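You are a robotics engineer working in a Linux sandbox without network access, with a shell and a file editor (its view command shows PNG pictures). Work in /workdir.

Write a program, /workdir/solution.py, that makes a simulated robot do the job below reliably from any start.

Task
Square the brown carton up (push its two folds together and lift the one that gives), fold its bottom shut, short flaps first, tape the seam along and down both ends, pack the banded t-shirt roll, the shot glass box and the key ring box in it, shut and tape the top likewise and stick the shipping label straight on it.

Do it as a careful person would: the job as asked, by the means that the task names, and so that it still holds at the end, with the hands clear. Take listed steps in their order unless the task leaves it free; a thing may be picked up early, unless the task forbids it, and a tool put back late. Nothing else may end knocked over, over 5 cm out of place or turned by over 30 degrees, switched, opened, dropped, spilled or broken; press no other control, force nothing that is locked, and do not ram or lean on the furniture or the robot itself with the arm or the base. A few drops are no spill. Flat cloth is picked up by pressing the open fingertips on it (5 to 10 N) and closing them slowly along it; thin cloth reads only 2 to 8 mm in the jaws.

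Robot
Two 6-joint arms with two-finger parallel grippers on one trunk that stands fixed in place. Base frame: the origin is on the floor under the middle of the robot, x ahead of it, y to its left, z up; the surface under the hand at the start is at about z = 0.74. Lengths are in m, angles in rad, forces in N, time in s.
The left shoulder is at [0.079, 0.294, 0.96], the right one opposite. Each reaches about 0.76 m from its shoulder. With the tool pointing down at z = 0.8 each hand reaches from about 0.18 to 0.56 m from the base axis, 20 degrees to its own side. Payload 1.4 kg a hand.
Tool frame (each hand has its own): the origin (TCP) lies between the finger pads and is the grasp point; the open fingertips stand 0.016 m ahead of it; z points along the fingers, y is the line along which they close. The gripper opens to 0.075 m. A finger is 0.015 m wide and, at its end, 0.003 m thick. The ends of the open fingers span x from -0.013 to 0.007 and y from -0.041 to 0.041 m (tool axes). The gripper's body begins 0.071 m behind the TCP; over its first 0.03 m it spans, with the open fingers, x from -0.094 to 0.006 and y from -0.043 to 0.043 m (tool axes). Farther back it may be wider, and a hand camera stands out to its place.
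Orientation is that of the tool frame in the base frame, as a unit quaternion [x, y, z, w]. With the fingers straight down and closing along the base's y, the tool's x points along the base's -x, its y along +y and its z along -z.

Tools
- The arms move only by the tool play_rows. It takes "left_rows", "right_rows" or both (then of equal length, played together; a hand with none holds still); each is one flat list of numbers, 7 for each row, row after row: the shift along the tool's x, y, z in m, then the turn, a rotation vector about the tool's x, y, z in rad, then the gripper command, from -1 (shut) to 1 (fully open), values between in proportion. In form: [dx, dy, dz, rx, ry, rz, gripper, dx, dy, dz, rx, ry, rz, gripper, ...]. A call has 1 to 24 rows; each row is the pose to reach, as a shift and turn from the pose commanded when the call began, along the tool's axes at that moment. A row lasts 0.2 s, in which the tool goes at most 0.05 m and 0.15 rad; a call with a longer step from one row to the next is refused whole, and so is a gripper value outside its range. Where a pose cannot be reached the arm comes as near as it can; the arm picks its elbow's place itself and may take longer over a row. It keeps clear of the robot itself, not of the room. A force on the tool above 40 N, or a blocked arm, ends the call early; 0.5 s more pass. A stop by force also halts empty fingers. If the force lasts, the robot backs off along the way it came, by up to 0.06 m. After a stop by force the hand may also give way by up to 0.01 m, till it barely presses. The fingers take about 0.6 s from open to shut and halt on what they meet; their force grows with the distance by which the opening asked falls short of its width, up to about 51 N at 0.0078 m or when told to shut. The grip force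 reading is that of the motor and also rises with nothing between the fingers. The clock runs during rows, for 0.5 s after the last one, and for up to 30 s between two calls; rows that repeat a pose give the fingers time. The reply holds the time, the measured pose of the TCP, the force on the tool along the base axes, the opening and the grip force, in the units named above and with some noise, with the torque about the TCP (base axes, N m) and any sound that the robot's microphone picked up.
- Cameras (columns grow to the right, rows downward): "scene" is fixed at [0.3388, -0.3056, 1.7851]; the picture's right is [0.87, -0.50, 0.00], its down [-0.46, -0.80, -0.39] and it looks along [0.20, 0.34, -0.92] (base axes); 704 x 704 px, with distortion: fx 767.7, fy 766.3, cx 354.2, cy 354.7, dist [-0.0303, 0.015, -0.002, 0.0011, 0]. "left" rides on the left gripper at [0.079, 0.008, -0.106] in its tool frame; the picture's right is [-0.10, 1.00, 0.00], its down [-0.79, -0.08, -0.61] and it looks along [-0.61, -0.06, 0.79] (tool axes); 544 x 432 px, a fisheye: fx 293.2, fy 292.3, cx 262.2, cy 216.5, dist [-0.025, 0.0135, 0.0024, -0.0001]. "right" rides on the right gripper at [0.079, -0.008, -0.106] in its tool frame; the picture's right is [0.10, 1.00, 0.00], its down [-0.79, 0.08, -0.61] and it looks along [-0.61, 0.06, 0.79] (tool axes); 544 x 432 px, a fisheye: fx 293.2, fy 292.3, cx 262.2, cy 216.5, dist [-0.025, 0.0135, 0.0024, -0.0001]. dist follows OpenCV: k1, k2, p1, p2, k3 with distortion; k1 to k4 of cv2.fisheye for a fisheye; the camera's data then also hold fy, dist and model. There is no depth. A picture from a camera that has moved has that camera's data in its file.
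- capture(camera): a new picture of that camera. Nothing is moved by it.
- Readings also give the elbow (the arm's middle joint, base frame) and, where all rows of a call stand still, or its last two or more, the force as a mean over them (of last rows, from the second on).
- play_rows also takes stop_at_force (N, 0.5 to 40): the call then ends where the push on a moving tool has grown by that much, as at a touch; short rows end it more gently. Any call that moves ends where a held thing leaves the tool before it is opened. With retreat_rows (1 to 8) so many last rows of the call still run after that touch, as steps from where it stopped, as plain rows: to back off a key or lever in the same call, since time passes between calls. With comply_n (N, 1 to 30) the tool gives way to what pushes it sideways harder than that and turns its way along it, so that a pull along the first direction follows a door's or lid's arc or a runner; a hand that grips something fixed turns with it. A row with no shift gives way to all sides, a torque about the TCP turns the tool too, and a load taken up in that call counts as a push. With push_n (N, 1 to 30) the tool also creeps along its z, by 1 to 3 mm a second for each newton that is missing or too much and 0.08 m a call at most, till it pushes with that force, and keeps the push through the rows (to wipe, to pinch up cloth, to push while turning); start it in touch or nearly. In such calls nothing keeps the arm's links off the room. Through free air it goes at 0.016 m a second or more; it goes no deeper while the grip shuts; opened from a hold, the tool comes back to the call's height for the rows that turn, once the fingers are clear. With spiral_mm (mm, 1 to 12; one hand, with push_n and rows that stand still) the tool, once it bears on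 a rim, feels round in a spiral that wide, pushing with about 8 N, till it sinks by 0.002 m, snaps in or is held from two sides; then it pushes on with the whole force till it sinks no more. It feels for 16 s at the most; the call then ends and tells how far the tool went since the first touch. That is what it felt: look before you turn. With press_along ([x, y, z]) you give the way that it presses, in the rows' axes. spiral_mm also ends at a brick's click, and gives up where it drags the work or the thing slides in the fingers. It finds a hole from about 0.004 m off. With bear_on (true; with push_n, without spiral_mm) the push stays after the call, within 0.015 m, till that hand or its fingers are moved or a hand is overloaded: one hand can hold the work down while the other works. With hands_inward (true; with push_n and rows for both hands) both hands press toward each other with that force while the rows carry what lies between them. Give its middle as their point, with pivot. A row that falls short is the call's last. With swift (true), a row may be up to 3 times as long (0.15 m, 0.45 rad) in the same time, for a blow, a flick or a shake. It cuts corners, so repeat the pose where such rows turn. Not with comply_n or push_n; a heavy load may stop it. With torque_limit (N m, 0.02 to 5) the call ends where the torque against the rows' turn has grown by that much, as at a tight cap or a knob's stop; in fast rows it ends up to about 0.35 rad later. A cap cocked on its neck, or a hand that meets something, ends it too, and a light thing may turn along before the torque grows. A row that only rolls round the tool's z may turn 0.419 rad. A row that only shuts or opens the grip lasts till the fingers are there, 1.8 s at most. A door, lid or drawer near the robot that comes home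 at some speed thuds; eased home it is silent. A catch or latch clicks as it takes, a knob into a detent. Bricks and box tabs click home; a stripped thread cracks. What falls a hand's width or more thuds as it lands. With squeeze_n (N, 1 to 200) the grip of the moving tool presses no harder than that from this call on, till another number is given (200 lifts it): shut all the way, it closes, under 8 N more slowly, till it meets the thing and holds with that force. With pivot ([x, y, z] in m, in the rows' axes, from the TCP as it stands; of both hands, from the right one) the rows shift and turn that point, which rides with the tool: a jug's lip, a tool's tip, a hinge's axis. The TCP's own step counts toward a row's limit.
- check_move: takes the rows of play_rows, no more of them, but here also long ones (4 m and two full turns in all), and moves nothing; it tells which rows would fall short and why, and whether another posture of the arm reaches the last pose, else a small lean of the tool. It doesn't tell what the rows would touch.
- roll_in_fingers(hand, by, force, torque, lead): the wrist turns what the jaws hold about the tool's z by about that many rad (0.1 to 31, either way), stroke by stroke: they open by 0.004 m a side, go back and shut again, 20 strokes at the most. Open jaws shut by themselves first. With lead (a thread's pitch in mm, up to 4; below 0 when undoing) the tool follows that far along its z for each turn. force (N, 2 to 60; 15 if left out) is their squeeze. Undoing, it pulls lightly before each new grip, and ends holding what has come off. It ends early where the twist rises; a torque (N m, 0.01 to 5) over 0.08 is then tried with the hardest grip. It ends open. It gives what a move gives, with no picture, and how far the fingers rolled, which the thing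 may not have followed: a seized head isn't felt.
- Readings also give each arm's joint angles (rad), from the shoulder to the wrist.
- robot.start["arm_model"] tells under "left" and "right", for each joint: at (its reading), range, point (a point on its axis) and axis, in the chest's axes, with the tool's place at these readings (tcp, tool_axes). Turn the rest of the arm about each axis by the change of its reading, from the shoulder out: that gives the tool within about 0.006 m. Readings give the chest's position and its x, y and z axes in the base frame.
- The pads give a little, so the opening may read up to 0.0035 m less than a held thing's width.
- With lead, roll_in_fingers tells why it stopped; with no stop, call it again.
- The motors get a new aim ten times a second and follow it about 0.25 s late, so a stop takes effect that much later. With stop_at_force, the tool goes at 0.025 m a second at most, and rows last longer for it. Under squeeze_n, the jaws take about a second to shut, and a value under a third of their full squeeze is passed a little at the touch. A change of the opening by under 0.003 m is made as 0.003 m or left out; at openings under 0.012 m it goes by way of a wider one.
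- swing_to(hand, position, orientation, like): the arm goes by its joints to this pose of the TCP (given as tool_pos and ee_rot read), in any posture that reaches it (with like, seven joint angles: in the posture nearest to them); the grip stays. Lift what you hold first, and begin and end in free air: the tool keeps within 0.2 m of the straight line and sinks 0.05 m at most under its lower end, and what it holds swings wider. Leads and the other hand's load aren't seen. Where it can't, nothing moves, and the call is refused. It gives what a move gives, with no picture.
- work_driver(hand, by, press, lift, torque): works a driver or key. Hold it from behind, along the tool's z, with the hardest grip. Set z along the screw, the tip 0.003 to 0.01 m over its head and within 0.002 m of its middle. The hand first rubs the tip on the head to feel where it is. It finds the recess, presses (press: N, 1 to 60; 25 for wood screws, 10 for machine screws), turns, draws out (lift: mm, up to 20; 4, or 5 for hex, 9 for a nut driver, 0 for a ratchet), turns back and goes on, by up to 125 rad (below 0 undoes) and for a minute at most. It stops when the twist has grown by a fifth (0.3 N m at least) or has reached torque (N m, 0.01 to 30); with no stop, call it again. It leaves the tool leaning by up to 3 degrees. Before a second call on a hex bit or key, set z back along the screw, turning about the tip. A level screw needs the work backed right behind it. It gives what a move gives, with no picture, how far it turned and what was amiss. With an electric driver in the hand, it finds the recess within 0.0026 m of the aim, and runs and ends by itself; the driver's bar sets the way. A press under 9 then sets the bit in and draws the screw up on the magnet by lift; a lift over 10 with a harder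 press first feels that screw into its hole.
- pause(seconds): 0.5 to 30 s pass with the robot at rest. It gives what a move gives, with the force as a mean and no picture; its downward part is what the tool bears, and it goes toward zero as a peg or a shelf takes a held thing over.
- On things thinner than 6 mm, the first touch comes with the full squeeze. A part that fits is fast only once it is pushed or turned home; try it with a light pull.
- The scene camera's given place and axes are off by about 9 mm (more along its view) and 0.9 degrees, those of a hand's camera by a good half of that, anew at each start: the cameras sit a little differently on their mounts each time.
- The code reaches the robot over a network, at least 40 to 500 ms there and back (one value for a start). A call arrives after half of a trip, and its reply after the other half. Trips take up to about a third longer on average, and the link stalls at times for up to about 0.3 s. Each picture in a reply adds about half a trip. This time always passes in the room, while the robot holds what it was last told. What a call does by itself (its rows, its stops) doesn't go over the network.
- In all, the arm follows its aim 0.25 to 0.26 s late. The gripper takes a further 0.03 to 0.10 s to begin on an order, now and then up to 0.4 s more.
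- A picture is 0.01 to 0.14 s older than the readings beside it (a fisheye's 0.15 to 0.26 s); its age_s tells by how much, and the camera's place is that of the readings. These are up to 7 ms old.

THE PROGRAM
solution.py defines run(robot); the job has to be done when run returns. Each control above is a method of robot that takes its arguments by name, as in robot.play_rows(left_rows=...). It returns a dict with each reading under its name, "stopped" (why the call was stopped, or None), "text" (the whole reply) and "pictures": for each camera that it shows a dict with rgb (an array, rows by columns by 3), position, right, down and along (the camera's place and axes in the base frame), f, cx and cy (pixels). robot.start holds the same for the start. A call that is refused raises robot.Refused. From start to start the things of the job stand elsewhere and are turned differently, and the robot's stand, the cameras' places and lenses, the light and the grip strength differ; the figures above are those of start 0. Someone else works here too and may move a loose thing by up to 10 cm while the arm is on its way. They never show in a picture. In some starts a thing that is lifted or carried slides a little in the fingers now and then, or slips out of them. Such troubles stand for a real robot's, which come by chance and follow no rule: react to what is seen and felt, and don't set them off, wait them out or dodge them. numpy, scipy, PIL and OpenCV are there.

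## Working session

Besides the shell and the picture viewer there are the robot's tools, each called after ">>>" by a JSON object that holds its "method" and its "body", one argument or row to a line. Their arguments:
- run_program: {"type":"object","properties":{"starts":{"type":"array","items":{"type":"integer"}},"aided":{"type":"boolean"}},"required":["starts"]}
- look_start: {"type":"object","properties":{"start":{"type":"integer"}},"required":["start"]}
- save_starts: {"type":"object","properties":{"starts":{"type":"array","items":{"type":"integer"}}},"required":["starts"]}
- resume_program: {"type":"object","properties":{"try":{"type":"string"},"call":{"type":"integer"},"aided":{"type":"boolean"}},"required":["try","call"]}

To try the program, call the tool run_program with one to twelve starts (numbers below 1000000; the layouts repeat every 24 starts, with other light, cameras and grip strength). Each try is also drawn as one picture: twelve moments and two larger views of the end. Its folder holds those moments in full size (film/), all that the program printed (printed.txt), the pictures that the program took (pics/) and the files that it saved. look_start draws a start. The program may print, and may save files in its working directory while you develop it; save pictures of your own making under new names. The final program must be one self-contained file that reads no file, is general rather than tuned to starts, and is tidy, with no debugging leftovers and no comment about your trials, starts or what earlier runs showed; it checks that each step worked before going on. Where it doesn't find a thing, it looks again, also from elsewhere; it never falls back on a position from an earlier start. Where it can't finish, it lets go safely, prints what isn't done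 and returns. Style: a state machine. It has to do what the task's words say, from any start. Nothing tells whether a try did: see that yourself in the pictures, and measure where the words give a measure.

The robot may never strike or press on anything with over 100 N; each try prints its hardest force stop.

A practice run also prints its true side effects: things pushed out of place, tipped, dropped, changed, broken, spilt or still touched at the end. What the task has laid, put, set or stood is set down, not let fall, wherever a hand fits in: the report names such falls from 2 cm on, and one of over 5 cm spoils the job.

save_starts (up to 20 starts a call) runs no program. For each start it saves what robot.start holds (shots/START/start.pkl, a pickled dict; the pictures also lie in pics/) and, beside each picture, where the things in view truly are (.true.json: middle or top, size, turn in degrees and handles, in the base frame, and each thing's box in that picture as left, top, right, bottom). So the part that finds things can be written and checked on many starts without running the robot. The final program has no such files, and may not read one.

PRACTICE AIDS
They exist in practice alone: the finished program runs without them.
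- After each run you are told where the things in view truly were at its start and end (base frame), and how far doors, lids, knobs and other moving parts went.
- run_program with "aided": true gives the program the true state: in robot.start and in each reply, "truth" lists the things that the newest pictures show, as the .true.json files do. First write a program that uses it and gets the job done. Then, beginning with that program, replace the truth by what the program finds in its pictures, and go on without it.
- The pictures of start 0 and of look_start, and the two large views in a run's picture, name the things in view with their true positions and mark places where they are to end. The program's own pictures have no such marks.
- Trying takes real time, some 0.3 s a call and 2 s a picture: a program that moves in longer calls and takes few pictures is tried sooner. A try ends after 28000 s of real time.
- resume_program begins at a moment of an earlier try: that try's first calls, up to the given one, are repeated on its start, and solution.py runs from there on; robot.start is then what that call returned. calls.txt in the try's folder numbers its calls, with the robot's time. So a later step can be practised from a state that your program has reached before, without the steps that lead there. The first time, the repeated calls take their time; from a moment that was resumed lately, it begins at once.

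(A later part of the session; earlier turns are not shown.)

```bash
cd /workdir; sed -n 1,420p src/8_job.py
```

```text
# ---------------------------------------------------------------------------------------------------- poses for steps

# Joint angles at which a hand's camera sees the table from many sides.
CALIBRATION_POSTURES = np.array([(-0.1, -0.8, 2.3, 0.7, 1.4, -1.3), (1.2, 0.6, 1.6, 1.0, 2.2, -1.2), (1.1, 0.6, 1.8, 0.7, 2.7, -0.7),
                                 (0.7, 0.4, 1.3, 1.0, 2.0, 1.0), (0.6, 0.6, 1.5, 0.8, 1.2, 1.4), (0.1, 0.0, 2.7, -0.6, 0.7, 1.1),
                                 (0.0, 0.5, 1.8, 1.2, 0.8, 1.5), (-0.5, 0.8, 1.4, 1.3, 0.8, 0.5)])
LATCH_SPOT, TAPE_SPOT = (0.37, 0.06, 73), (0.43, 0.012, 23)
FLATS = [lying(*spot, FLAT_SHEAR) for spot in grid(np.arange(0.42, 0.471, 0.01), np.arange(-0.04, 0.121, 0.02), range(60, 86, 5))]
CARTON_AREA = [box(level(x, y, TABLE, yaw), [-0.11, -0.08, 0], [0.11, 0.08, 0.25]) for x, y, yaw in (LATCH_SPOT, TAPE_SPOT, (0.36, 0.04, 5))]
SPADE_JAWS, HOLD_JAWS = 0.05, 0.07

# The carton's way while it is turned over: the place and yaw of the axis, the turn about it and the left hand's slope.
ROLL_WAY = np.array([(0.40, -0.03, 0.94, 20, 0, 10), (0.38, -0.03, 0.99, 16, 45, 3), (0.37, -0.01, 1.02, 12, 90, 3),
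                     (0.39, 0.02, 0.98, 4, 135, -14), (0.37, 0.04, 0.91, 5, 180, -20), (0.36, 0.04, 0.835, 5, 180, -33)])


def top_grip(height, lean=0, flip=0, tilt=0, along=0.0):
    """The grip on a good from above, across its width, in the good's frame."""
    return pose([along, 0, height], rot(UP, flip) @ rot(X, tilt) @ rot(Y, lean) @ DOWN)


def packing_grip(good, flip):
    return top_grip(good.grip_height, 7, flip) @ pose([0.008, 0, 0])


def carry_grip(lean):
    """The grip on the gun's handle that reaches it wherever it lies, in the gun's frame."""
    return pose([0.03, 0, -0.004], axes_zx([sin(lean), 0, -cos(lean)], -X))


def crease_frame(carton):
    """The frame on the table under the crease that the right wall turns about: x to the far end, y to the left fold."""
    crease = apply(carton.frame, [-HALF_LONG + HALF_WIDE * sin(carton.shear), 0, 0])
    return level(crease[0], crease[1], TABLE, yaw_of(carton.frame) - 90)


def pin_pose(C, x, z, lean=22):
    """The shut left fingers at the near edge of the lowest flap."""
    return C @ tip([x, 0.11, z], axes_zx([sin(lean), 0, -cos(lean)], Y))


def spade_pose(C, angle, radius=None, along=-0.07):
    """The right hand's lower finger under the right wall, when that has risen by the angle."""
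    radius = radius or max(0.136 - 0.0004 * angle, 0.128)
    place = [along, -radius * cos(angle) - 0.002 * sin(angle), 0.001 + radius * sin(angle)]
    axes = rot(UP, max(-15 - yaw_of(C), 0) * cos(angle / 2) ** 2) @ axes_zx([0, 1.4, -1], -X)
    return C @ tip(place, axes, FINGERTIP - np.sign(axes[2, 1]) * SPADE_JAWS / 2 * Y)


def pinch_pose(flap, along, lean, flip, depth=0.062, askew=0):
    """The pinch on a flap's free edge."""
    return flap @ pose([along, 0, depth], rot(X, askew) @ axes_zy([sin(lean), 0, -cos(lean)], flip * Y))


def on_flap(carton, k, angle, along, radius=0.058, off=0.004):
    """The place just outside a flap that is folded in by the angle."""
    return apply(carton.flap(k, angle), [along, -off, radius])


def flap_push(carton, k, angle, force):
    """A push that folds a flap, kept steep so that it does not shove the carton away."""
    return force * (0.6 * cos(angle) * carton.hinge(k)[:3, 1] - UP)


def hold_pose(S, place, across, pitch):
    """The open right fingers astride the seam, in the frame S of the carton's top."""
    axes = axes_zx([cos(across) * cos(pitch), sin(across) * cos(pitch), -sin(pitch)], -heading(across))
    return S @ tip(place, axes, FINGERTIP + 0.007 * X)


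def label_spot(carton):
    """The frame in which the label is to lie: along the carton's top, a little beside the seam."""
    return raised(carton.frame, HALF_HIGH) @ pose([0, 0.022, 0])


def wiper_pose(S, s, y, z=0.0):
    return S @ tip([s, y, z], axes_zx([-0.1, -0.7, -1], Y))


def nip_pose(L, place, pitch, askew, flip, jaws=0.0):
    """The tip of the lower finger at a place in a label's frame, with the jaws one above the other."""
    return L @ tip(place, rot(Y, pitch) @ axes_zy(heading(askew), flip * UP), FINGERTIP - flip * jaws / 2 * Y)


# ------------------------------------------------------------------------------------------------------------ taping

class Stroke:
    """One stroke of the tape gun, whose roller finds the carton's top, walls and edges by feel.

    The roller's places are given in the frame S of the carton's top: s along the seam, z above the top, y beside the seam."""

    WAY_IN = ((-0.03, 0.045, 85, 0.11), (-0.075, 0.035, 94, 0.052), (-0.125, 0.027, 94, 0.025, 5), (-0.141, 0, 94, 0.012, 5))
    ROUND_EDGE = ((0, -0.007), (0, -0.002), (0, 0.001), (0, 0.004), (0, 0.007), (0.001, 0.009), (0.002, 0.011), (0.004, 0.012),
                  (0.006, 0.014), (0.009, 0.015), (0.012, 0.016), (0.013, 0.017), (0.013, 0.017))

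    def __init__(self, arm, eyes, S):
        self.arm, self.eyes, self.S, self.along = arm, eyes, S, S[:3, 0]
        self.grip, self.sounds, self.top, self.near_wall = raised(arm.held.grip, 0.004), arm.rig.sounds, 0.0, None

    def pose(self, s, z, slope, y=0.0, lean=0):
        """The hand's pose with the gun's handle raised by the slope and leaning to +y."""
        x_axis, y_axis = -X * cos(slope) - UP * sin(slope), -X * sin(slope) + UP * cos(slope)
        axes = rot(X, -lean) @ np.column_stack([x_axis, y_axis, np.cross(x_axis, y_axis)])
        return self.S @ tip([s, y, self.top + z], axes, ROLLER) @ self.grip

    def move(self, places, push=None, **pace):
        self.arm.move([self.pose(*place) for place in places], push, **pace)

    def roller(self):
        s, _, z = apply(inv(self.S) @ self.arm.at @ inv(self.grip), ROLLER)
        return s, z - self.top

    def check_grip(self):
        seen = gun_grip(self.eyes.hand(self.arm), self.arm.at)
        if np.linalg.norm(apply(self.grip @ inv(seen), ROLLER) - ROLLER) > 0.006:
            self.grip = seen

    def expect(self, rips, on_top=False):
        """Makes sure that tape has been heard to come off the roll, and has not snapped."""
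        note("roller", 1000 * np.array(self.roller()), self.sounds.count("rip"))
        if on_top and abs(self.roller()[1] - ROLLER_RADIUS) > 0.008:
            raise Trouble("the roller does not run on the carton")
        if "snap" in self.sounds or self.sounds.count("rip") < rips:
            raise Trouble("the tape does not take hold")

    def up_near_end(self):
        self.check_grip()
        self.move([self.WAY_IN[1], (-0.075, 0.006, 94, 0.052)], [ORIGIN, -4 * UP], step=0.006, hold=2)
        self.top = self.roller()[1] - ROLLER_RADIUS
        note("top", self.top)
        # The hanging gun strains the wrist. So the way down ends with a small rise and the push with a lean, which let friction bear a part.
        beside_wall = [(-0.141, z, 94, -0.004, 5) for z in (-0.044, -0.044, -0.04, -0.036)]
        self.move([*self.WAY_IN[1:], *beside_wall], ORIGIN, step=0.02)
        self.check_grip()
        self.sounds.clear()
        push = 4 * self.along
        self.move([(-0.11, -0.036, 94, -0.004, 5)] * 5, [push] * 3 + [push + lean * self.S[:3, 1] for lean in (0.6, 1.2)], step=0.006, hold=1)
        check("wall", self.S)
        self.expect(0)
        wall = self.near_wall = self.roller()[0]
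        for higher in (0, 0.006):
            edge = [(wall + s, z + higher, 94, 0, 5) for s, z in self.ROUND_EDGE]
            self.move([*edge, (wall + 0.021, ROLLER_RADIUS, 95, 0, 4)], [push + 0.5 * UP, *[2.5 * self.along] * (len(edge) - 1), -5.5 * UP], step=0.006)
            note("  edge", 1000 * (self.roller() - np.array([wall, 0])))
            if self.roller()[1] > 0.005:
                break
        else:
            raise Trouble("the roller does not get over the edge")
        self.move([(wall + 0.055, ROLLER_RADIUS, 98)], step=0.008)
        check("top", self.S)
        self.expect(3, on_top=True)

    def along_seam(self):
        self.check_grip()
        self.move([(0.0, ROLLER_RADIUS, 90), (0.06, ROLLER_RADIUS + 0.005, 50)], step=0.01, turn=3.5)
        check("mid", self.S)
        self.expect(6, on_top=True)

    def down_far_end(self):
        self.check_grip()
        self.move([(self.near_wall + 0.195, ROLLER_RADIUS + 0.007, 42)], step=0.01, turn=3.5)
        z = self.roller()[1]
        for s in self.near_wall + np.arange(0.2, 0.28, 0.005):
            self.move([(s, z, 42)])
            if self.roller()[1] < z - 0.005:
                break
        note("far edge", s - self.near_wall)
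        self.move([(self.roller()[0], z - 0.025, 42)], -5 * self.along, step=0.005)
        wall, laid = self.roller()[0], self.sounds.count("rip")
        self.move([(wall, z - 0.012, 42)], step=0.005)
        self.move([(wall, z - 0.03, 42), (wall, z - 0.054, 42)], -5 * self.along - 1.5 * UP, step=0.006)
        check("down", self.S)
        self.expect(laid + 1)
        z = self.roller()[1]
        self.move([(wall + 0.01, z, 45), (wall + 0.045, z + 0.01, 55), (wall + 0.035, 0.05, 60)], ORIGIN, step=0.012)
        note("sounds", Counter(self.sounds))

    def withdraw(self):
        """After a setback: takes the gun off the wall or top that it is at, and up above the carton."""
        s, z = self.roller()
        if self.arm.opening < HANDLE_WIDTH / 2:
            return
        if s < -0.09:
            self.move([(-0.141, min(z, 0), 94, 0.012, 5), *self.WAY_IN[::-1]], ORIGIN, step=0.02)
        else:
            off = moved(self.arm.at, max(0.15 - s, 0) * (z < 0 < s - 0.09) * self.along)
            self.arm.move([off, raised(off, 0.05 - z)], ORIGIN, step=0.015)


# --------------------------------------------------------------------------------------------------------------- job

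class Job(Bench):
    """The state machine. Each state looks at how things stand, does one step, checks it and names the next state."""

    TRIES = 4
    STEPS = ("square the carton up", "fold and tape the bottom", "pack the goods", "fold and tape the top",
             "put the tape gun back", "stick the label on")
    AFTER_SETBACK = {"prise": "place_flat", "square_up": "place_flat", "stand_up": "place_flat", "fold_short": "close", "latch": "close",
                     "shut_long": "close", "tape": "close"}

    def __init__(self, robot):
        super().__init__(robot)
        self.state, self.steps_done, self.setbacks = "calibrate", 0, Counter()
        self.gun_home = self.gun_stand = self.opening_area = None
        self.to_park, self.to_pack = list(GOODS), list(GOODS)

    def run(self):
        while self.state:
            try:
                self.step()
            except Trouble as trouble:
                print(f"{self.state}: {trouble}")
                self.let_go()
                key = (self.state, self.steps_done, len(self.to_park), len(self.to_pack))
                self.setbacks[key] += 1
                if self.setbacks[key] >= self.TRIES:
                    print("Not done: " + "; ".join(self.STEPS[self.steps_done:]))
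                    return
                self.state = self.AFTER_SETBACK.get(self.state, self.state)

    def step(self):
        if self.left.held or self.right.held:
            raise Trouble("a hand is not free")
        self.state = getattr(self, self.state)()

    def calibrate(self):
        """Works out how far the arms and cameras are off, from how the hands' cameras see the things on the table."""
        for arm in self.arms:
            self.rest(arm, 55)
        scene, hand_views = self.eyes.scene(), []
        places = {name: T for name in LOOKS if (T := find_thing(scene, name)) is not None}
        if flat := find_flat(scene):
            places[CARTON] = level(*flat.frame[:3, 3], yaw_of(flat.frame))
        for arm in self.arms:
            for T in Links(arm.side).forward(CALIBRATION_POSTURES)[0]:
                self.travel(arm, T, 0.0, 0.015)
                arm.move(T, hold=1)
                view = self.eyes.hand(arm)
                hand_views.append((arm.side, arm.read, view))
            self.rest(arm, 55)
        marks, after = landmarks(scene, places), self.eyes.scene()
        unmoved = [(middle, look) for middle, look in marks if look.likeness(after, look.points + middle * [1, 1, 0]) > 0.85]
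        if len(unmoved) < max(len(marks) - 2, 5):
            raise Trouble("the things have moved meanwhile")
        self.eyes.calibration = calibrated(scene, unmoved, hand_views)
        for arm in self.arms:
            arm.adopt(self.eyes.calibration.links[arm.side])
        return "survey"

    def survey(self):
        """Finds all things, maps the clutter, and picks the places for opening the carton and for the tape gun."""
        for arm in self.arms:
            self.rest(arm, 55)
        table, view = grid(np.linspace(0.22, 0.72, 11), np.linspace(-0.42, 0.52, 19), [TABLE + 0.02]), self.eyes.scene()
        carton, places = find_flat(view) or self.search(CARTON, find_flat, table[np.abs(table[:, 1] - 0.05) < 0.2]), {}
        for name in LOOKS:
            places[name] = find_thing(view, name)
            if places[name] is None:
                side = 1 if name == GUN or (name in GOODS and GOODS[name].hand == "left") else -1
                places[name] = self.search(name, lambda other: find_thing(other, name), table[side * table[:, 1] > 0])
        self.carton, self.places, self.gun_home = carton, places, places[GUN]
        corners = ((self.left, 0.55, 0.44), (self.left, 0.3, 0.36), (self.right, 0.3, -0.36))
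        self.clutter = clutter_map([view, *(self.peer(arm, np.array([x, y, TABLE])) for arm, x, y in corners)], self.room().boxes)
        grips = [[TAPE_GRIP], [carry_grip(lean) for lean in (15, 25, 35)]]
        spots = grid(np.arange(0.34, 0.59, 0.015), np.arange(0.15, 0.37, 0.015), np.arange(50, 101, 10))
        self.gun_stand = self.free_spot(GUN, spots, level(0.47, 0.26, GUN_HEIGHT, 70), self.left, grips, Room(CARTON_AREA, self.clutter))
        flat = max(FLATS, key=lambda flat: self.opening_room(flat, self.room(CARTON, *GOODS)))
        self.opening_area = [flat.boxes()[0], box(crease_frame(flat), [-0.09, -0.27, 0], [0.05, 0, 0.02])]
        return "park"

    def park(self):
        """Moves the next good out of the area that the carton and the gun need."""
        if not self.to_park:
            return "place_flat"
        name = self.to_park[0]
        good = GOODS[name]
        arm, tool, packing = getattr(self, good.hand), hand_balls(jaws_for(name)), [packing_grip(good, flip) for flip in (0, 180)]
        room = Room(self.room(name).boxes + CARTON_AREA + self.opening_area + thing_boxes(GUN, self.gun_stand), self.clutter)

        def grip_for(place):
            def poses(*option):
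                return [backed(place @ top_grip(good.grip_height, *option), back) for back in (0, 0.065)]

            options = itertools.product(range(-50, 51, 10), (0, 180), (0, -10, 10, -18, 18), (0, -0.022, 0.022))
            return top_grip(good.grip_height, *choose(arm, poses, options, self.room(name), tool,
                                                      lambda lean, flip, tilt, along: 0.004 * abs(lean) + 0.012 * abs(tilt) + 4 * abs(along)))

        place = self.find(name)
        packable = max(ease(arm, [place @ grip, raised(place @ grip, 0.07)], room, tool) for grip in packing) > 0.15
        if not packable or room.distances(box_points(thing_boxes(name, place)[0], 4)).min() < 0.025:
            grip = self.pick_up(name, arm, grip_for)
            spots = grid(np.arange(0.24, 0.62, 0.02), arm.side * np.arange(0.18, 0.6, 0.02), np.arange(-180, 180, 15))
            liked = level(0.27, arm.side * 0.32, TABLE, 0 if grip[0, 0] < 0 else 180)
            self.set_down(arm, self.free_spot(name, spots, liked, arm, [[grip], packing], room))
        self.to_park.pop(0)
        return "park"

    def opening_room(self, flat, room):
        """How much room the hands and the walls have if the flat carton is opened where it is (1 for a comfortable amount)."""
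        C = crease_frame(flat)
        pins = [pin_pose(C, -0.139, 0.025, 33), pin_pose(C, -0.12, -0.012)]
        spades = [spade_pose(C, 0, 0.172), spade_pose(C, 5, 0.18), spade_pose(C, 5, 0.175, -0.03), spade_pose(C, 140, along=-0.03)]
        hand = room.clearances(self.right, self.right.solve(spades)[0], hand_balls(SPADE_JAWS))[:, 1 + len(STAND):].min()
        walls = np.vstack([box_points(flat.boxes()[0], 8), apply(C, grid(np.linspace(-0.125, 0.125, 8), [0.26], [0.05]))])
        return min(self.left.reach(pins).min() / 0.2, self.right.reach(spades).min() / 0.2, hand / 0.02 + 0.5, room.distances(walls).min() / 0.025)

    def slide_flat(self, goal):
        """One stroke of two pressing fingertips that takes the flat carton toward a goal, by 50 degrees at most."""
        yaw = yaw_of(self.carton.frame)
        turn = wrapped(yaw_of(goal) - yaw)
        stroke = turn / np.ceil(max(abs(turn), 1) / 50)
        start, end = level(*self.carton.frame[:2, 3], TABLE, yaw), level(*goal[:2, 3], TABLE, yaw + stroke)
        room, outline = self.room(CARTON), grid(np.linspace(-0.18, 0.18, 9), np.linspace(-0.125, 0.125, 7), [0.005])

        def way_by(dx, dy, late):
            middle = level(*(start[:2, 3] + end[:2, 3]) / 2 + [dx, dy], TABLE, yaw + late * stroke)
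            last = end if stroke == turn else moved(end, [dx, dy, 0])
            return [blend(A, B, t) for A, B in ((start, middle), (middle, last)) for t in (0.34, 0.67, 1)]

        def cost(option):
            points = np.array([apply(T, outline) for T in way_by(*option)])
            clear = np.minimum(room.distances(points).min((1, 2)), points[..., 0].min(1) - 0.165)
            return np.hypot(*option[:2]) + 0.02 * abs(option[2] - 0.5) + 5 * np.maximum(0.012 - clear, 0).sum()

        way = way_by(*min(itertools.product((0, -0.02, 0.02, 0.04), np.arange(-0.06, 0.061, 0.02), (0.5, 0.1, 0.9)), key=cost))

        def finger_way(arm):
            def poses(lean, swing):
                outward = arm.side * heading(90 - yaw - stroke / 2 + swing)
                spot = outward / np.abs(outward[:2] / [0.15, 0.1]).max()
                return [tip(apply(T, spot), axes_zx([sin(lean), -0.25 * arm.side, -cos(lean)], -X)) for T in (start, *way)]

            options = grid(range(-10, 41, 5), range(-30, 31, 10))
            return poses(*choose(arm, poses, options, room, hand_balls(0), lambda lean, swing: 0.004 * (abs(lean) + abs(swing))))

        fingers = {arm: finger_way(arm) for arm in self.arms}
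        for arm, poses in fingers.items():
            self.travel(arm, raised(poses[0], 0.045), 0.0)
        self.rig.go({arm: [raised(poses[0], 0.006)] * 2 for arm, poses in fingers.items()}, step=0.008, hold=1,
                    push=dict.fromkeys(self.arms, [ORIGIN, -5 * UP]))
        fingers = {arm: np.array([moved(T, (arm.at - poses[0])[:3, 3]) for T in poses]) for arm, poses in fingers.items()}
        self.rig.go({arm: poses[1:] for arm, poses in fingers.items()}, step=0.012, hold=1,
                    push={arm: 2 * unit(np.diff(poses[:, :3, 3], axis=0) + 1e-6) - 5 * UP for arm, poses in fingers.items()})
        for _ in range(2):
            lags = {arm: (poses[-1] - arm.at)[:3, 3] * [1, 1, 0] for arm, poses in fingers.items()}
            note("lags", [(1000 * lag).round() for lag in lags.values()])
            self.rig.go({arm: moved(arm.goal, np.clip(lag, -0.012, 0.012)) for arm, lag in lags.items()}, step=0.006)
        self.rig.go({arm: [arm.at, raised(arm.at, 0.045)] for arm in self.arms}, step=0.02, push=dict.fromkeys(self.arms, ORIGIN))
        self.carton = lying(*way[-1][:2, 3], yaw_of(way[-1]), FLAT_SHEAR)

    def place_flat(self):
        """Slides the flat carton to where it can be opened, with its bottom end toward the robot."""
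        for _ in range(8):
            carton = self.find_carton()
            if carton.standing:
                return "fetch_gun"
            if carton.shear < 78:
                return "square_up" if carton.shear > 15 else "stand_up"
            now, *rooms = np.minimum([self.opening_room(flat, self.room(CARTON)) for flat in (carton, *FLATS)], 1.3)
            note("opening room", now, max(rooms))
            if now > min(max(rooms) - 0.35, 0.8) and 53 < yaw_of(carton.frame) < 92:
                return "prise"
            self.slide_flat(FLATS[np.argmax([room - np.dot(apart(flat.frame, carton.frame), (1, 0.003)) for flat, room in zip(FLATS, rooms)])].frame)
        raise Trouble("the flat carton does not follow the fingers")

    def prise(self):
        """Pins the lowest flap by the ledge that juts out, then pushes the right fold toward the left one and lifts it."""
        left, right, C = self.left, self.right, crease_frame(self.carton)
        feel = {left: pin_pose(C, -0.139, 0), right: spade_pose(C, 0, 0.172)}
        for arm, jaws in zip(self.arms, (0.0, SPADE_JAWS)):
            self.travel(arm, raised(feel[arm], 0.025), jaws, 0.015)
        self.rig.go({arm: raised(T, -0.007) for arm, T in feel.items()}, step=0.005, hold=1)
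        floor = {arm: arm.at[2, 3] - T[2, 3] for arm, T in feel.items()}
        hover = {left: raised(feel[left], floor[left] + 0.004), right: raised(feel[right], floor[right] + 0.002)}
        self.rig.go(hover, step=0.005)
        for arm, T in hover.items():
            arm.settle(T, 2)
        left.move(moved(left.goal, 0.018 * C[:3, 0]), step=0.003)
        note("slid", left.at[2, 3] - feel[left][2, 3] - floor[left])
        ledge = moved(left.goal, 0.003 * C[:3, 0] - 0.005 * UP)
        left.move([ledge, ledge], [ORIGIN, 3 * C[:3, 0] - 12 * UP], step=0.003, hold=1)
        note("ledge", left.at[2, 3] - feel[left][2, 3] - floor[left], list(floor.values()), apply(inv(C) @ left.at, FINGERTIP))
        if left.at[2, 3] - feel[left][2, 3] - floor[left] > 0.0048:
            raise Trouble("the fingers have missed the ledge")

        def spade(angle):
            return raised(spade_pose(C, angle), (floor[right] + 0.001) * cos(angle))

        right.move(spade(0), step=0.004)
        right.move([spade(a) for a in range(2, 25, 2)])
        note("lag", right.at[:3, 3] - right.goal[:3, 3])
        if right.goal[2, 3] - right.at[2, 3] < 0.007:
            raise Trouble("the fold rises without the walls opening")
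        right.move([spade(a) for a in range(26, 47, 2)], hold=2)
        check("up")
        right.move([spade(a) for a in range(40, 4, -5)] + [spade_pose(C, 5, 0.18)], step=0.02)
        self.unpin()
        self.carton = lying(*apply(C, [0.005, HALF_LONG - HALF_WIDE * sin(77), 0])[:2], yaw_of(C) + 90, 77.0)
        check("prised")
        return "square_up"

    def unpin(self):
        self.left.move([self.left.at, raised(backed(self.left.at, 0.03), 0.005)], ORIGIN, step=0.01)

    def square_up(self):
        """Pins the lowest flap further in and takes the walls well past square, from where they spring back to it."""
        left, right, C = self.left, self.right, crease_frame(self.carton)
        risen = np.clip(82 - self.carton.shear, 3, 50)

        def spade(angle, radius=None):
            return spade_pose(C, angle, radius, -0.03)

        self.travel(left, pin_pose(C, -0.139, 0.025, 33), 0.0, 0.015)
        self.travel(right, spade(risen, 0.177), SPADE_JAWS, 0.015)
        pin = pin_pose(C, -0.111, 0, 33)
        left.move([pin_pose(C, -0.135, 0.013, 33), raised(pin, 0.013), pin, pin], [ORIGIN] * 3 + [-15 * UP], step=0.005, hold=1)
        note("pin", left.at[2, 3] - pin[2, 3])
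        right.move(spade(risen), step=0.01)
        right.move([spade(a) for a in np.linspace(risen, 140, 30)], hold=4)
        check("over")
```

```bash
cd /workdir; sed -n 420,824p src/8_job.py
```

```text
        check("over")
        right.move([spade(a) for a in range(135, 54, -10)] + [spade(45, 0.16)])
        self.unpin()
        self.carton = lying(*apply(C, [0, HALF_LONG, 0])[:2], yaw_of(C) + 90, 4.0)
        if abs(self.find_carton().shear) > 15:
            raise Trouble("the carton has not stayed square")
        return "stand_up"

    def stand_up(self):
        """Takes the tube by its upper bottom flap and stands it up, bottom upward."""
        right, carton = self.right, self.carton
        goal = carton.at(level(*LATCH_SPOT[:2], TABLE + 0.125, LATCH_SPOT[2]))

        def way(along, lean, flip, askew):
            poses = []
            for t, lift in ((0, 0), (0, 0.06), (0.25, 0.075), (0.5, 0.075), (0.75, 0.06), (1, 0.03), (1, 0)):
                flap = carton.at(raised(blend(carton.frame, goal.frame, t), lift)).flap(3, 0)
                poses.append(pinch_pose(flap, along, lean, flip, 0.054, askew + t * (5 - askew)))
            return [backed(poses[0], 0.055), *poses, backed(poses[-1], 0.05)]

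        options = itertools.product(np.arange(-0.025, 0.051, 0.0125), range(20, 51, 5), (1, -1), (10, 14, 18, 22))
        best = choose(right, way, options, self.room(CARTON), hand_balls(0.02),
                      lambda along, lean, flip, askew: 2 * abs(along) + 0.002 * lean + 0.012 * askew)
        note("stand", best)
        before, grip, *lifted, down, after = way(*best)
        self.rest(self.left)
        self.travel(right, before, 0.06, 0.015)
        right.move(grip, step=0.015)
        if right.grip(0) < 0.0012:
            raise Trouble("the flap is not in the jaws")
        right.move(lifted, step=0.025, turn=5)
        right.move(down, step=0.01, hold=1)
        right.grip(0.04)
        right.move(after)
        self.carton = goal
        if not self.find_carton().standing:
            raise Trouble("the carton does not stand")
        self.steps_done = 1
        return "fetch_gun"

    def move_gun(self, goal):
        """Carries the gun to a place, with a change of grip on the way if no one grip suits both ends."""
        left, room, grips = self.left, self.room(GUN), [carry_grip(lean) for lean in range(0, 61, 5)]

        def eases(place):
            poses = [[T, backed(T, 0.065), raised(T, 0.06)] for T in place @ grips]
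            return np.minimum(ease(left, poses, room, hand_balls(0.03)), 0.35) - 0.002 * np.arange(len(grips))

        for _ in range(4):
            place, stop = self.find(GUN), goal
            if near(place, goal, 0.02, 8):
                return
            here, there = eases(place), eases(goal)
            if np.minimum(here, there).max() < min(0.2, here.max() - 0.05, there.max() - 0.05):
                spots = grid(np.arange(0.42, 0.6, 0.015), np.arange(0.2, 0.37, 0.015), np.arange(0, 71, 10))
                stop = self.free_spot(GUN, spots, blend(place, goal, 0.5), left, [[grips[np.argmax(end)]] for end in (here, there)], room)
            self.pick_up(GUN, left, lambda T: grips[np.argmax(np.minimum(eases(T), eases(stop)))])
            self.set_down(left, stop)
        raise Trouble("the tape gun does not get to its place")

    def fetch_gun(self):
        """Lays the tape gun where the left hand can take it the way that taping needs."""
        self.move_gun(self.gun_stand)
        return "close"

    def close(self):
        """Looks how far the flaps at the upper end are folded."""
        short = min(self.find_carton().flaps[k] for k in SHORT_FLAPS)
        return "fold_short" if short < 40 else "latch" if short < 75 else "shut_long"

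    def at_spot(self, spot):
        return near(self.carton.frame, level(spot[0], spot[1], self.carton.frame[2, 3], spot[2]), 0.016, 4.5)

    def slid_to(self, spot):
        return self.carton if self.at_spot(spot) else self.carton.at(level(spot[0], spot[1], self.carton.frame[2, 3], spot[2]))

    def pinches(self, arm, k, spot, by_end=False):
        """The pinches (along, lean, flip) on a flap that a hand can reach, both now and with the carton at a spot."""
        span = 0.08 if k in LONG_FLAPS else 0.03
        options = grid([-0.093], range(54, 71, 4), [1]) if by_end else grid(np.linspace(-span, span, 5), range(-50, 51, 10), (1, -1))
        poses = np.array([[pinch_pose(carton.flap(k), *option) for carton in (self.carton, self.slid_to(spot))] for option in options])
        return options[arm.reach(np.hstack([poses, poses @ pose(-0.045 * UP)])).min(1) > 0.08]

    def fold(self, arm, k, spot, angle=None):
        """Pinches a flap, slides the carton by it to a spot, and breaks its crease by bending it to the angle.
        If that flap is out of reach, the carton is first fetched by another."""
        by_end = k in LONG_FLAPS and angle is not None
        if not len(self.pinches(arm, k, spot, by_end)) and not self.at_spot(LATCH_SPOT):
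            others = [(len(self.pinches(hand, i, LATCH_SPOT)), hand, i) for hand in self.arms for i in range(4) if self.carton.flaps[i] < 50]
            count, hand, i = max(others, key=lambda other: other[0], default=(0, arm, k))
            if count:
                self.fold(hand, i, LATCH_SPOT)
        here, there, options = self.carton, self.slid_to(spot), self.pinches(arm, k, spot, by_end)
        if not len(options):
            raise Trouble(f"the {arm.name} hand cannot reach the flap")
        now = here.flaps[k]
        last = now if angle is None else angle

        def poses(*option):
            first, *later = (pinch_pose(flap, *option) for flap in (here.flap(k), there.flap(k), there.flap(k, last)))
            return [backed(first, 0.045), first, *later]

        room = Room(self.room(CARTON).boxes + there.boxes(k), self.clutter)
        grip = choose(arm, lambda *o: poses(*o)[2:], options, room, hand_balls(0.004), lambda along, lean, flip: 0.001 * abs(lean) + 0.5 * abs(along))
        note("fold", arm.name, k, grip)
        self.rest(arm.other)
        self.travel(arm, poses(*grip)[0], 0.05, 0.015)
        arm.move(poses(*grip)[1], step=0.02)
        if arm.grip(0) < 0.0012:
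            raise Trouble("the flap is not in the jaws")
        if there is not here:
            way = [raised(pinch_pose(here.at(blend(here.frame, there.frame, t)).flap(k), *grip), 0.004) for t in (0.25, 0.5, 0.75, 1)]
            arm.move(way, step=0.02, turn=4.5)
            arm.settle(way[-1])
            self.carton = there
        if angle is not None:
            arm.move([pinch_pose(there.flap(k, a), *grip) for a in np.linspace(now, angle, 9)[1:]], hold=2)
            last = max(now, angle / 2)
            arm.move([pinch_pose(there.flap(k, a), *grip) for a in np.linspace(angle, last, 4)[1:]])
        arm.grip(0.04)
        arm.move(backed(pinch_pose(there.flap(k, last), *grip), 0.05))
        self.carton = there.folded(k, last)
        self.find_carton()

    def fold_short(self):
        """Breaks the creases of the short flaps and sweeps both in past square, so that they stay half shut."""
        for k in SHORT_FLAPS:
            if self.carton.flaps[k] < 15:
                self.fold(self.left, k, LATCH_SPOT, 50)
        if not self.at_spot(LATCH_SPOT):
            self.fold(self.right, 3, LATCH_SPOT)
        carton = self.carton
        if min(carton.flaps[k] for k in SHORT_FLAPS) < 12:
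            raise Trouble("a short flap's crease has not given")

        def fingers(arm, angles):
            s, k = arm.side, 0 if arm is self.left else 2
            axes = [rot(X, -7.5 - 2.5 * s) @ axes_zx([-s * sin(22 - 0.07 * a), 0, -cos(22 - 0.07 * a)], Y) for a in angles]
            return [tip(on_flap(carton, k, a, 0.025 * s), carton.frame[:3, :3] @ R) for a, R in zip(angles, axes)]

        for arm in self.arms:
            self.travel(arm, fingers(arm, [5])[0], 0.0, 0.012)
        self.rig.go({arm: fingers(arm, range(10, 106, 5)) for arm in self.arms}, hold=2)
        check("swept")
        self.rig.go({arm: fingers(arm, range(95, 34, -10)) for arm in self.arms})
        self.carton = carton.folded(0, 53).folded(2, 53)
        if min(self.find_carton().flaps[k] for k in SHORT_FLAPS) < 40:
            raise Trouble("a short flap has sprung back")
        return "latch"

    def latch(self):
        """Holds both short flaps down with the left fingers while the first long flap is folded over their edges."""
        left, right, carton, F = self.left, self.right, self.carton, self.carton.frame

        def skid(height):
            return F @ tip([-0.058, -0.028, 0.047 + height], axes_zx([-cos(47), 0, -sin(47)], UP), FINGERTIP - 0.013 * X)

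        def end_pinch(lean):
            """The pinch on the long flap's near end: the flatter it is, the better the hand clears the other long flap."""
            bends = [pinch_pose(carton.flap(1, angle), 0.085, -lean, -1) for angle in np.linspace(carton.flaps[1], 72, 12)]
            return [raised(backed(bends[0], 0.01), 0.035), *bends, backed(bends[-1], 0.045)]

        def finger(angle):
            return tip(on_flap(carton, 1, angle, -0.04), F[:3, :3] @ axes_zx([-0.5, -0.6, -1], Y))

        lean = max((lean for lean in range(66, 77) if right.reach(end_pinch(lean)).min() > 0.08), default=66)
        note("lean", lean)
        before, grip, *bent, after = end_pinch(lean)
        self.rest(right)
        self.travel(left, skid(0.06), 0.0, 0.012)
        left.load = Load(point=np.array([-0.05, 0, -0.025]))
        left.move([skid(0.04), skid(0.02), skid(-0.008)], [ORIGIN, -3 * UP, -5 * UP], step=0.008)
        self.carton = carton.folded(0, 90).folded(2, 90)
        check("skid")
        self.travel(right, before, 0.05, 0.012)
        right.move(grip, step=0.02)
        if right.grip(0) < 0.0012:
            raise Trouble("the flap is not in the jaws")
        right.move(bent, hold=2)
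        self.carton = self.carton.folded(1, 70)
        check("bent")
        left.move(skid(0.075), ORIGIN, step=0.02)
        left.load = Load()
        self.travel(left, raised(finger(70), 0.025), 0.0, 0.012)
        left.move([finger(72)] * 2, [ORIGIN, flap_push(carton, 1, 72, 5)], step=0.008)
        check("finger")
        right.grip(0.016)
        right.move(after, step=0.02)
        left.move([finger(80), finger(90)], [flap_push(carton, 1, 80, 6), -7 * UP], step=0.008, hold=2)
        check("pressed")
        left.move([finger(a) for a in (80, 60, 40, 25)], ORIGIN)
        self.carton = self.carton.folded(1, 40).folded(0, 86).folded(2, 86)
        if min(self.find_carton().flaps[k] for k in SHORT_FLAPS) < 75:
            raise Trouble("a short flap has not stayed under the long one")
        return "shut_long"

    def shut_long(self):
        """Folds both long flaps down and holds them with the right fingers astride the seam."""
        self.find(GUN)
        self.find_carton()
        if not self.at_spot(TAPE_SPOT):
            self.fold(self.right, 3, TAPE_SPOT)
        if self.carton.flaps[3] < (30 if self.to_pack else 22):
            self.fold(self.right, 3, TAPE_SPOT, 77 if self.to_pack else 65)
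        left, right, carton, F = self.left, self.right, self.carton, self.carton.frame

        def finger(angle):
            return tip(on_flap(carton, 1, angle, 0.055, 0.06), F[:3, :3] @ axes_zx([0.4, -0.9, -1], Y))

        def fork(angle):
            return hold_pose(F, apply(inv(F), on_flap(carton, 3, angle, 0.067, 0.056)) + heading(145) * HOLD_JAWS / 2, 55, 42)

        self.rest(right)
        self.travel(left, moved(finger(carton.flaps[1] - 15), 0.01 * F[:3, 1]), 0.0, 0.015)
        self.travel(right, raised(fork(carton.flaps[3] - 10), 0.04), HOLD_JAWS, 0.015)
        right.move(fork(carton.flaps[3] - 10), step=0.02)
        steps = (((38, 0), (30, 0)), ((50, 2), (40, 1.5)), ((60, 3), (46, 2.5)), ((75, 4.5), (46, 2.5)), ((90, 7), (46, 2.5)),
                 ((90, 7), (60, 3.5)), ((90, 7), (75, 4.5)), ((90, 7), (90, 7)))
        self.rig.go({left: [finger(a) for (a, _), _ in steps], right: [fork(a) for _, (a, _) in steps]}, step=0.006,
                    push={left: [flap_push(carton, 1, *step) for step, _ in steps], right: [flap_push(carton, 3, *step) for _, step in steps]})
        check("shut")
        self.rig.go({}, push={left: ORIGIN, right: -14 * UP})
        left.move(raised(finger(85), 0.05))
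        self.carton = replace(carton, shear=0.0, flaps=(90.0,) * 4)
        S = raised(self.find_carton([left], find_held_shut).frame, HALF_HIGH)
        _, beside, above = apply(inv(S) @ right.at, FINGERTIP + grid([0.007], [-HOLD_JAWS / 2, HOLD_JAWS / 2], [0])).T
        note("held", beside, above)
        if above.max() > 0.008 or min(beside.max(), -beside.min()) < 0.006:
            raise Trouble("the fingers do not hold both long flaps down")
        return "tape"

    def tape(self):
        """Lays one strip up the near end, along the seam and down the far end, while the right hand holds the carton."""
        left, right, S = self.left, self.right, raised(self.carton.frame, HALF_HIGH)
        self.pick_up(GUN, left, lambda place: TAPE_GRIP, [left])
        stroke, hold = Stroke(left, self.eyes, S), hold_pose(S, [-0.055, -0.005, 0], 45, 55)
        self.travel(left, stroke.pose(*Stroke.WAY_IN[0]))
        try:
            stroke.up_near_end()
            right.move([right.goal, raised(right.goal, 0.03)], ORIGIN, step=0.02)
            self.travel(right, hold_pose(S, [-0.07, -0.10, 0.03], 55, 45), margin=0.012)
            stroke.along_seam()
            self.travel(right, raised(hold, 0.025), margin=0.012)
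            right.move([hold, hold], [ORIGIN, -14 * UP], step=0.008)
            stroke.down_far_end()
        except Trouble:
            stroke.withdraw()
            raise
        right.move([right.goal, raised(right.goal, 0.04)], ORIGIN, step=0.02)
        self.set_down(left, self.gun_stand)
        carton = self.find_carton()
        note("taped", seam_taped(self.view, carton))
        if min(carton.flaps) < 80 or seam_taped(self.view, carton) < 0.85:
            raise Trouble("the tape does not cover the seam")
        self.steps_done += 1
        return "turn_over" if self.to_pack else "return_gun"

    def turn_over(self):
        """Clamps the carton between both hands above its middle and rolls it over onto its taped bottom."""
        if min(self.find_carton().flaps) < 75:
            return "pack"
        F = self.carton.frame

        def fingers(arm, stop, out=0.0):
            x, y, z, yaw, turn, slope = stop
            axes = rot(Y, turn - 7) @ axes_zy([0, -cos(slope), -sin(slope)], X) if arm is self.left else axes_zx([0.23, 0.82, -0.52], -X)
            return level(x, y, z, yaw) @ tip([0, arm.side * (HALF_WIDE + BOARD / 2 + out), 0], axes, FINGERTIP - 0.003 * X)

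        def press(arm, stop):
            return -12 * arm.side * heading(stop[3] + 90) + 0.6 * UP

        first = np.array([*F[:2, 3], F[2, 3] - 0.042, yaw_of(F), 0, 30])
        stops = np.vstack([first, ROLL_WAY])
        stops = [a + t * (b - a) for a, b in zip(stops, stops[1:]) for t in (0.25, 0.5, 0.75, 1)]
        for arm, jaws in zip(self.arms, (0.06, 0.0)):
            self.travel(arm, fingers(arm, first, 0.03), jaws)
        self.rig.go({arm: fingers(arm, first) for arm in self.arms}, step=0.01)
        self.rig.go({}, hold=2, push={arm: press(arm, first) for arm in self.arms})
        self.rig.go({arm: [fingers(arm, stop) for stop in stops] for arm in self.arms}, step=0.015, turn=5.7,
                    push={arm: [press(arm, stop) for stop in stops] for arm in self.arms})
        check("rolled")
        self.rig.go({}, push=dict.fromkeys(self.arms, ORIGIN))
        self.rig.go({arm: fingers(arm, stops[-1], 0.03) for arm in self.arms}, step=0.015)
        self.carton = self.carton.reversed().at(level(0.355, 0.04, TABLE + HALF_HIGH, 5))
        if min(self.find_carton().under) < 75:
            raise Trouble("the carton has not come over")
        return "pack"

    def pack(self):
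        """Lays the roll along the right wall and stacks the two boxes along the left one."""
        if not self.to_pack:
            self.steps_done = 3
            return "close"
        name = self.to_pack[0]
        good = GOODS[name]
        arm = getattr(self, good.hand)
        self.find(name)
        inside = level(*self.find_carton().frame[:2, 3], TABLE + 2 * BOARD, yaw_of(self.carton.frame))

        def grip_for(place):
            return max((packing_grip(good, flip) for flip in (0, 180)), key=lambda grip: arm.reach([place @ grip, raised(place @ grip, 0.07)]).min())

        self.rest(arm.other)
        self.pick_up(name, arm, grip_for)
        low = sum(other.size[2] for n, other in GOODS.items() if n not in self.to_pack and other.hand == good.hand) + good.grip_height + 0.003
        stops = ((0, 0, 0.225, -10, 15), (-0.02, 0.5, 0.13, 5, good.lean), (-0.02, 0.7, 0.09, 9, good.lean),
                 (-0.007, 0.85, 0.06, 8, good.lean), (-0.01, 1, 0, 7, good.lean))

        def way_in(steeper):
            return [inside @ pose([x, -arm.side * share * good.side, max(z, low)], rot(X, -arm.side * lean) @ rot(Y, pitch - steeper * (z > 0)) @ DOWN)
                    for x, share, z, pitch, lean in stops]

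        way = way_in(*choose(arm, way_in, grid((0, 4, 8)), self.room(CARTON), hand_balls(0), lambda steeper: 0.02 * steeper))
        self.travel(arm, way[0], margin=0.015)
        arm.move(way[1:4], step=0.015)
        arm.move(way[4], step=0.01, hold=1)
        note("low", arm.at[:3, 3] - way[4][:3, 3])
        arm.load = Load()
        arm.grip(arm.opening + 0.012)
        arm.held = None
        self.to_pack.pop(0)
        arm.move(way[3::-1], step=0.02)
        return "pack"

    def return_gun(self):
        self.move_gun(self.gun_home)
        self.steps_done = 5
        return "label"

    def label(self):
        """Peels the label off by its free end, lays it on the carton far end first, and holds it while the fingers slide out."""
        left, right, S = self.left, self.right, label_spot(self.find_carton())
        if label_error(self.view, S) is not None:
            return "wipe"
        L, goal = self.find(LABEL), S @ pose(-0.002 * X)
        end, free = np.array([-LABEL_LENGTH / 2 + 0.017, 0, 0]), LABEL_LENGTH - 0.017

        def nip_place(slope):
            chord = free - 0.002 * slope / 40
            return np.array([LABEL_LENGTH / 2 - chord * cos(slope), 0, chord * sin(slope)])

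        def lay(slope, askew, flip, jaws=0.0):
            return nip_pose(goal, nip_place(slope), 24, askew, flip, jaws)

        def way_in(*option):
            return [backed(nip_pose(L, end, *option), back) for back in (0.04, 0)]

        holds = [hold for hold in itertools.product(range(-30, 41, 10), (1, -1))
                 if right.reach([lay(40, *hold), moved(lay(4, *hold), -0.04 * goal[:3, 0])]).min() > 0.12]
        pitch, *hold = choose(right, way_in, [(pitch, *hold) for pitch in range(20, 56, 5) for hold in holds], self.room(LABEL), hand_balls(0.04),
                              lambda pitch, askew, _: 0.006 * abs(pitch - 25) + 0.004 * abs(askew))
        note("label", pitch, hold)
        (before, nip), flip = way_in(pitch, *hold), hold[1]
        self.rest(left, 20)
        self.travel(right, before, 0.04, 0.015)
        right.move(nip, step=0.01, hold=1)
        right.settle(nip)
        right.grip(0)
        right.move([moved(nip, L[:3, :3] @ shift) for shift in ([-0.003, 0, 0.025], [-0.01, 0, 0.06], [-0.03, 0, 0.12])], step=0.012)
        right.load = Load(np.array([[0, -flip * 0.005, 0.05, 0.035], [0, -flip * 0.02, 0.09, 0.035]]))
        self.travel(right, raised(lay(40, *hold), 0.025), margin=0.015)
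        right.load, view = Load(), self.eyes.scene()
        error = label_error(view, goal @ pose(nip_place(40) + 0.025 * UP, rot(Y, 28)) @ pose(-end))
        if error is not None:
            goal = goal @ inv(level(0, error[1, 3], 0, yaw_of(error)))
        elif find_thing(view, LABEL, L) is not None:
            raise Trouble("the label has stayed on its feeder")
        right.move(raised(lay(40, *hold), 0.015), step=0.015)
        right.move([raised(lay(40, *hold), -0.003)] + [lay(slope, *hold) for slope in (30, 20, 12, 4)], step=0.007)
        self.travel(left, wiper_pose(S, 0.015, 0, 0.03), 0.04, 0.015)
        left.move(wiper_pose(S, 0.015, 0), -6 * UP, step=0.01, hold=2)
        right.jaws = 0.012
        right.move(lay(4, *hold, 0.012), hold=3)
        out = moved(lay(4, *hold, 0.012), -0.04 * goal[:3, 0])
        right.move([out, raised(out, 0.03)], step=0.008)
        self.rest(right, 20)
        left.move(raised(left.goal, 0.012), ORIGIN, step=0.02)
        return "wipe"

    def wipe(self):
        """Wipes the label down from its middle outward."""
        left, S = self.left, label_spot(self.carton)
        self.rest(self.right, 20)
        self.travel(left, wiper_pose(S, 0, 0, 0.012), 0.04, 0.015)
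        for y in (0, -0.024, 0.024):
            left.move(wiper_pose(S, 0, y, 0.012), step=0.02)
            left.move([wiper_pose(S, s, y) for s in (0, 0.032, -0.032)], -6 * UP, step=0.01)
            left.move(raised(left.goal, 0.012), ORIGIN, step=0.02)
        self.rest(left, 20)
        return "inspect"

    def inspect(self):
        """Looks whether the label lies straight on the shut carton, with both hands clear."""
        S = label_spot(self.find_carton())
        error = self.search(LABEL, lambda view: label_error(view, S), apply(S, PRINT_LOOK.points[::50] * [1, 1, 0]))
        if abs(yaw_of(error)) > 5:
            print(f"The label is {abs(yaw_of(error)):.0f} degrees askew.")
        for arm in self.arms:
            self.rest(arm, 20)
        self.steps_done = 6
        return None


def run(robot):
    Job(robot).run()
```

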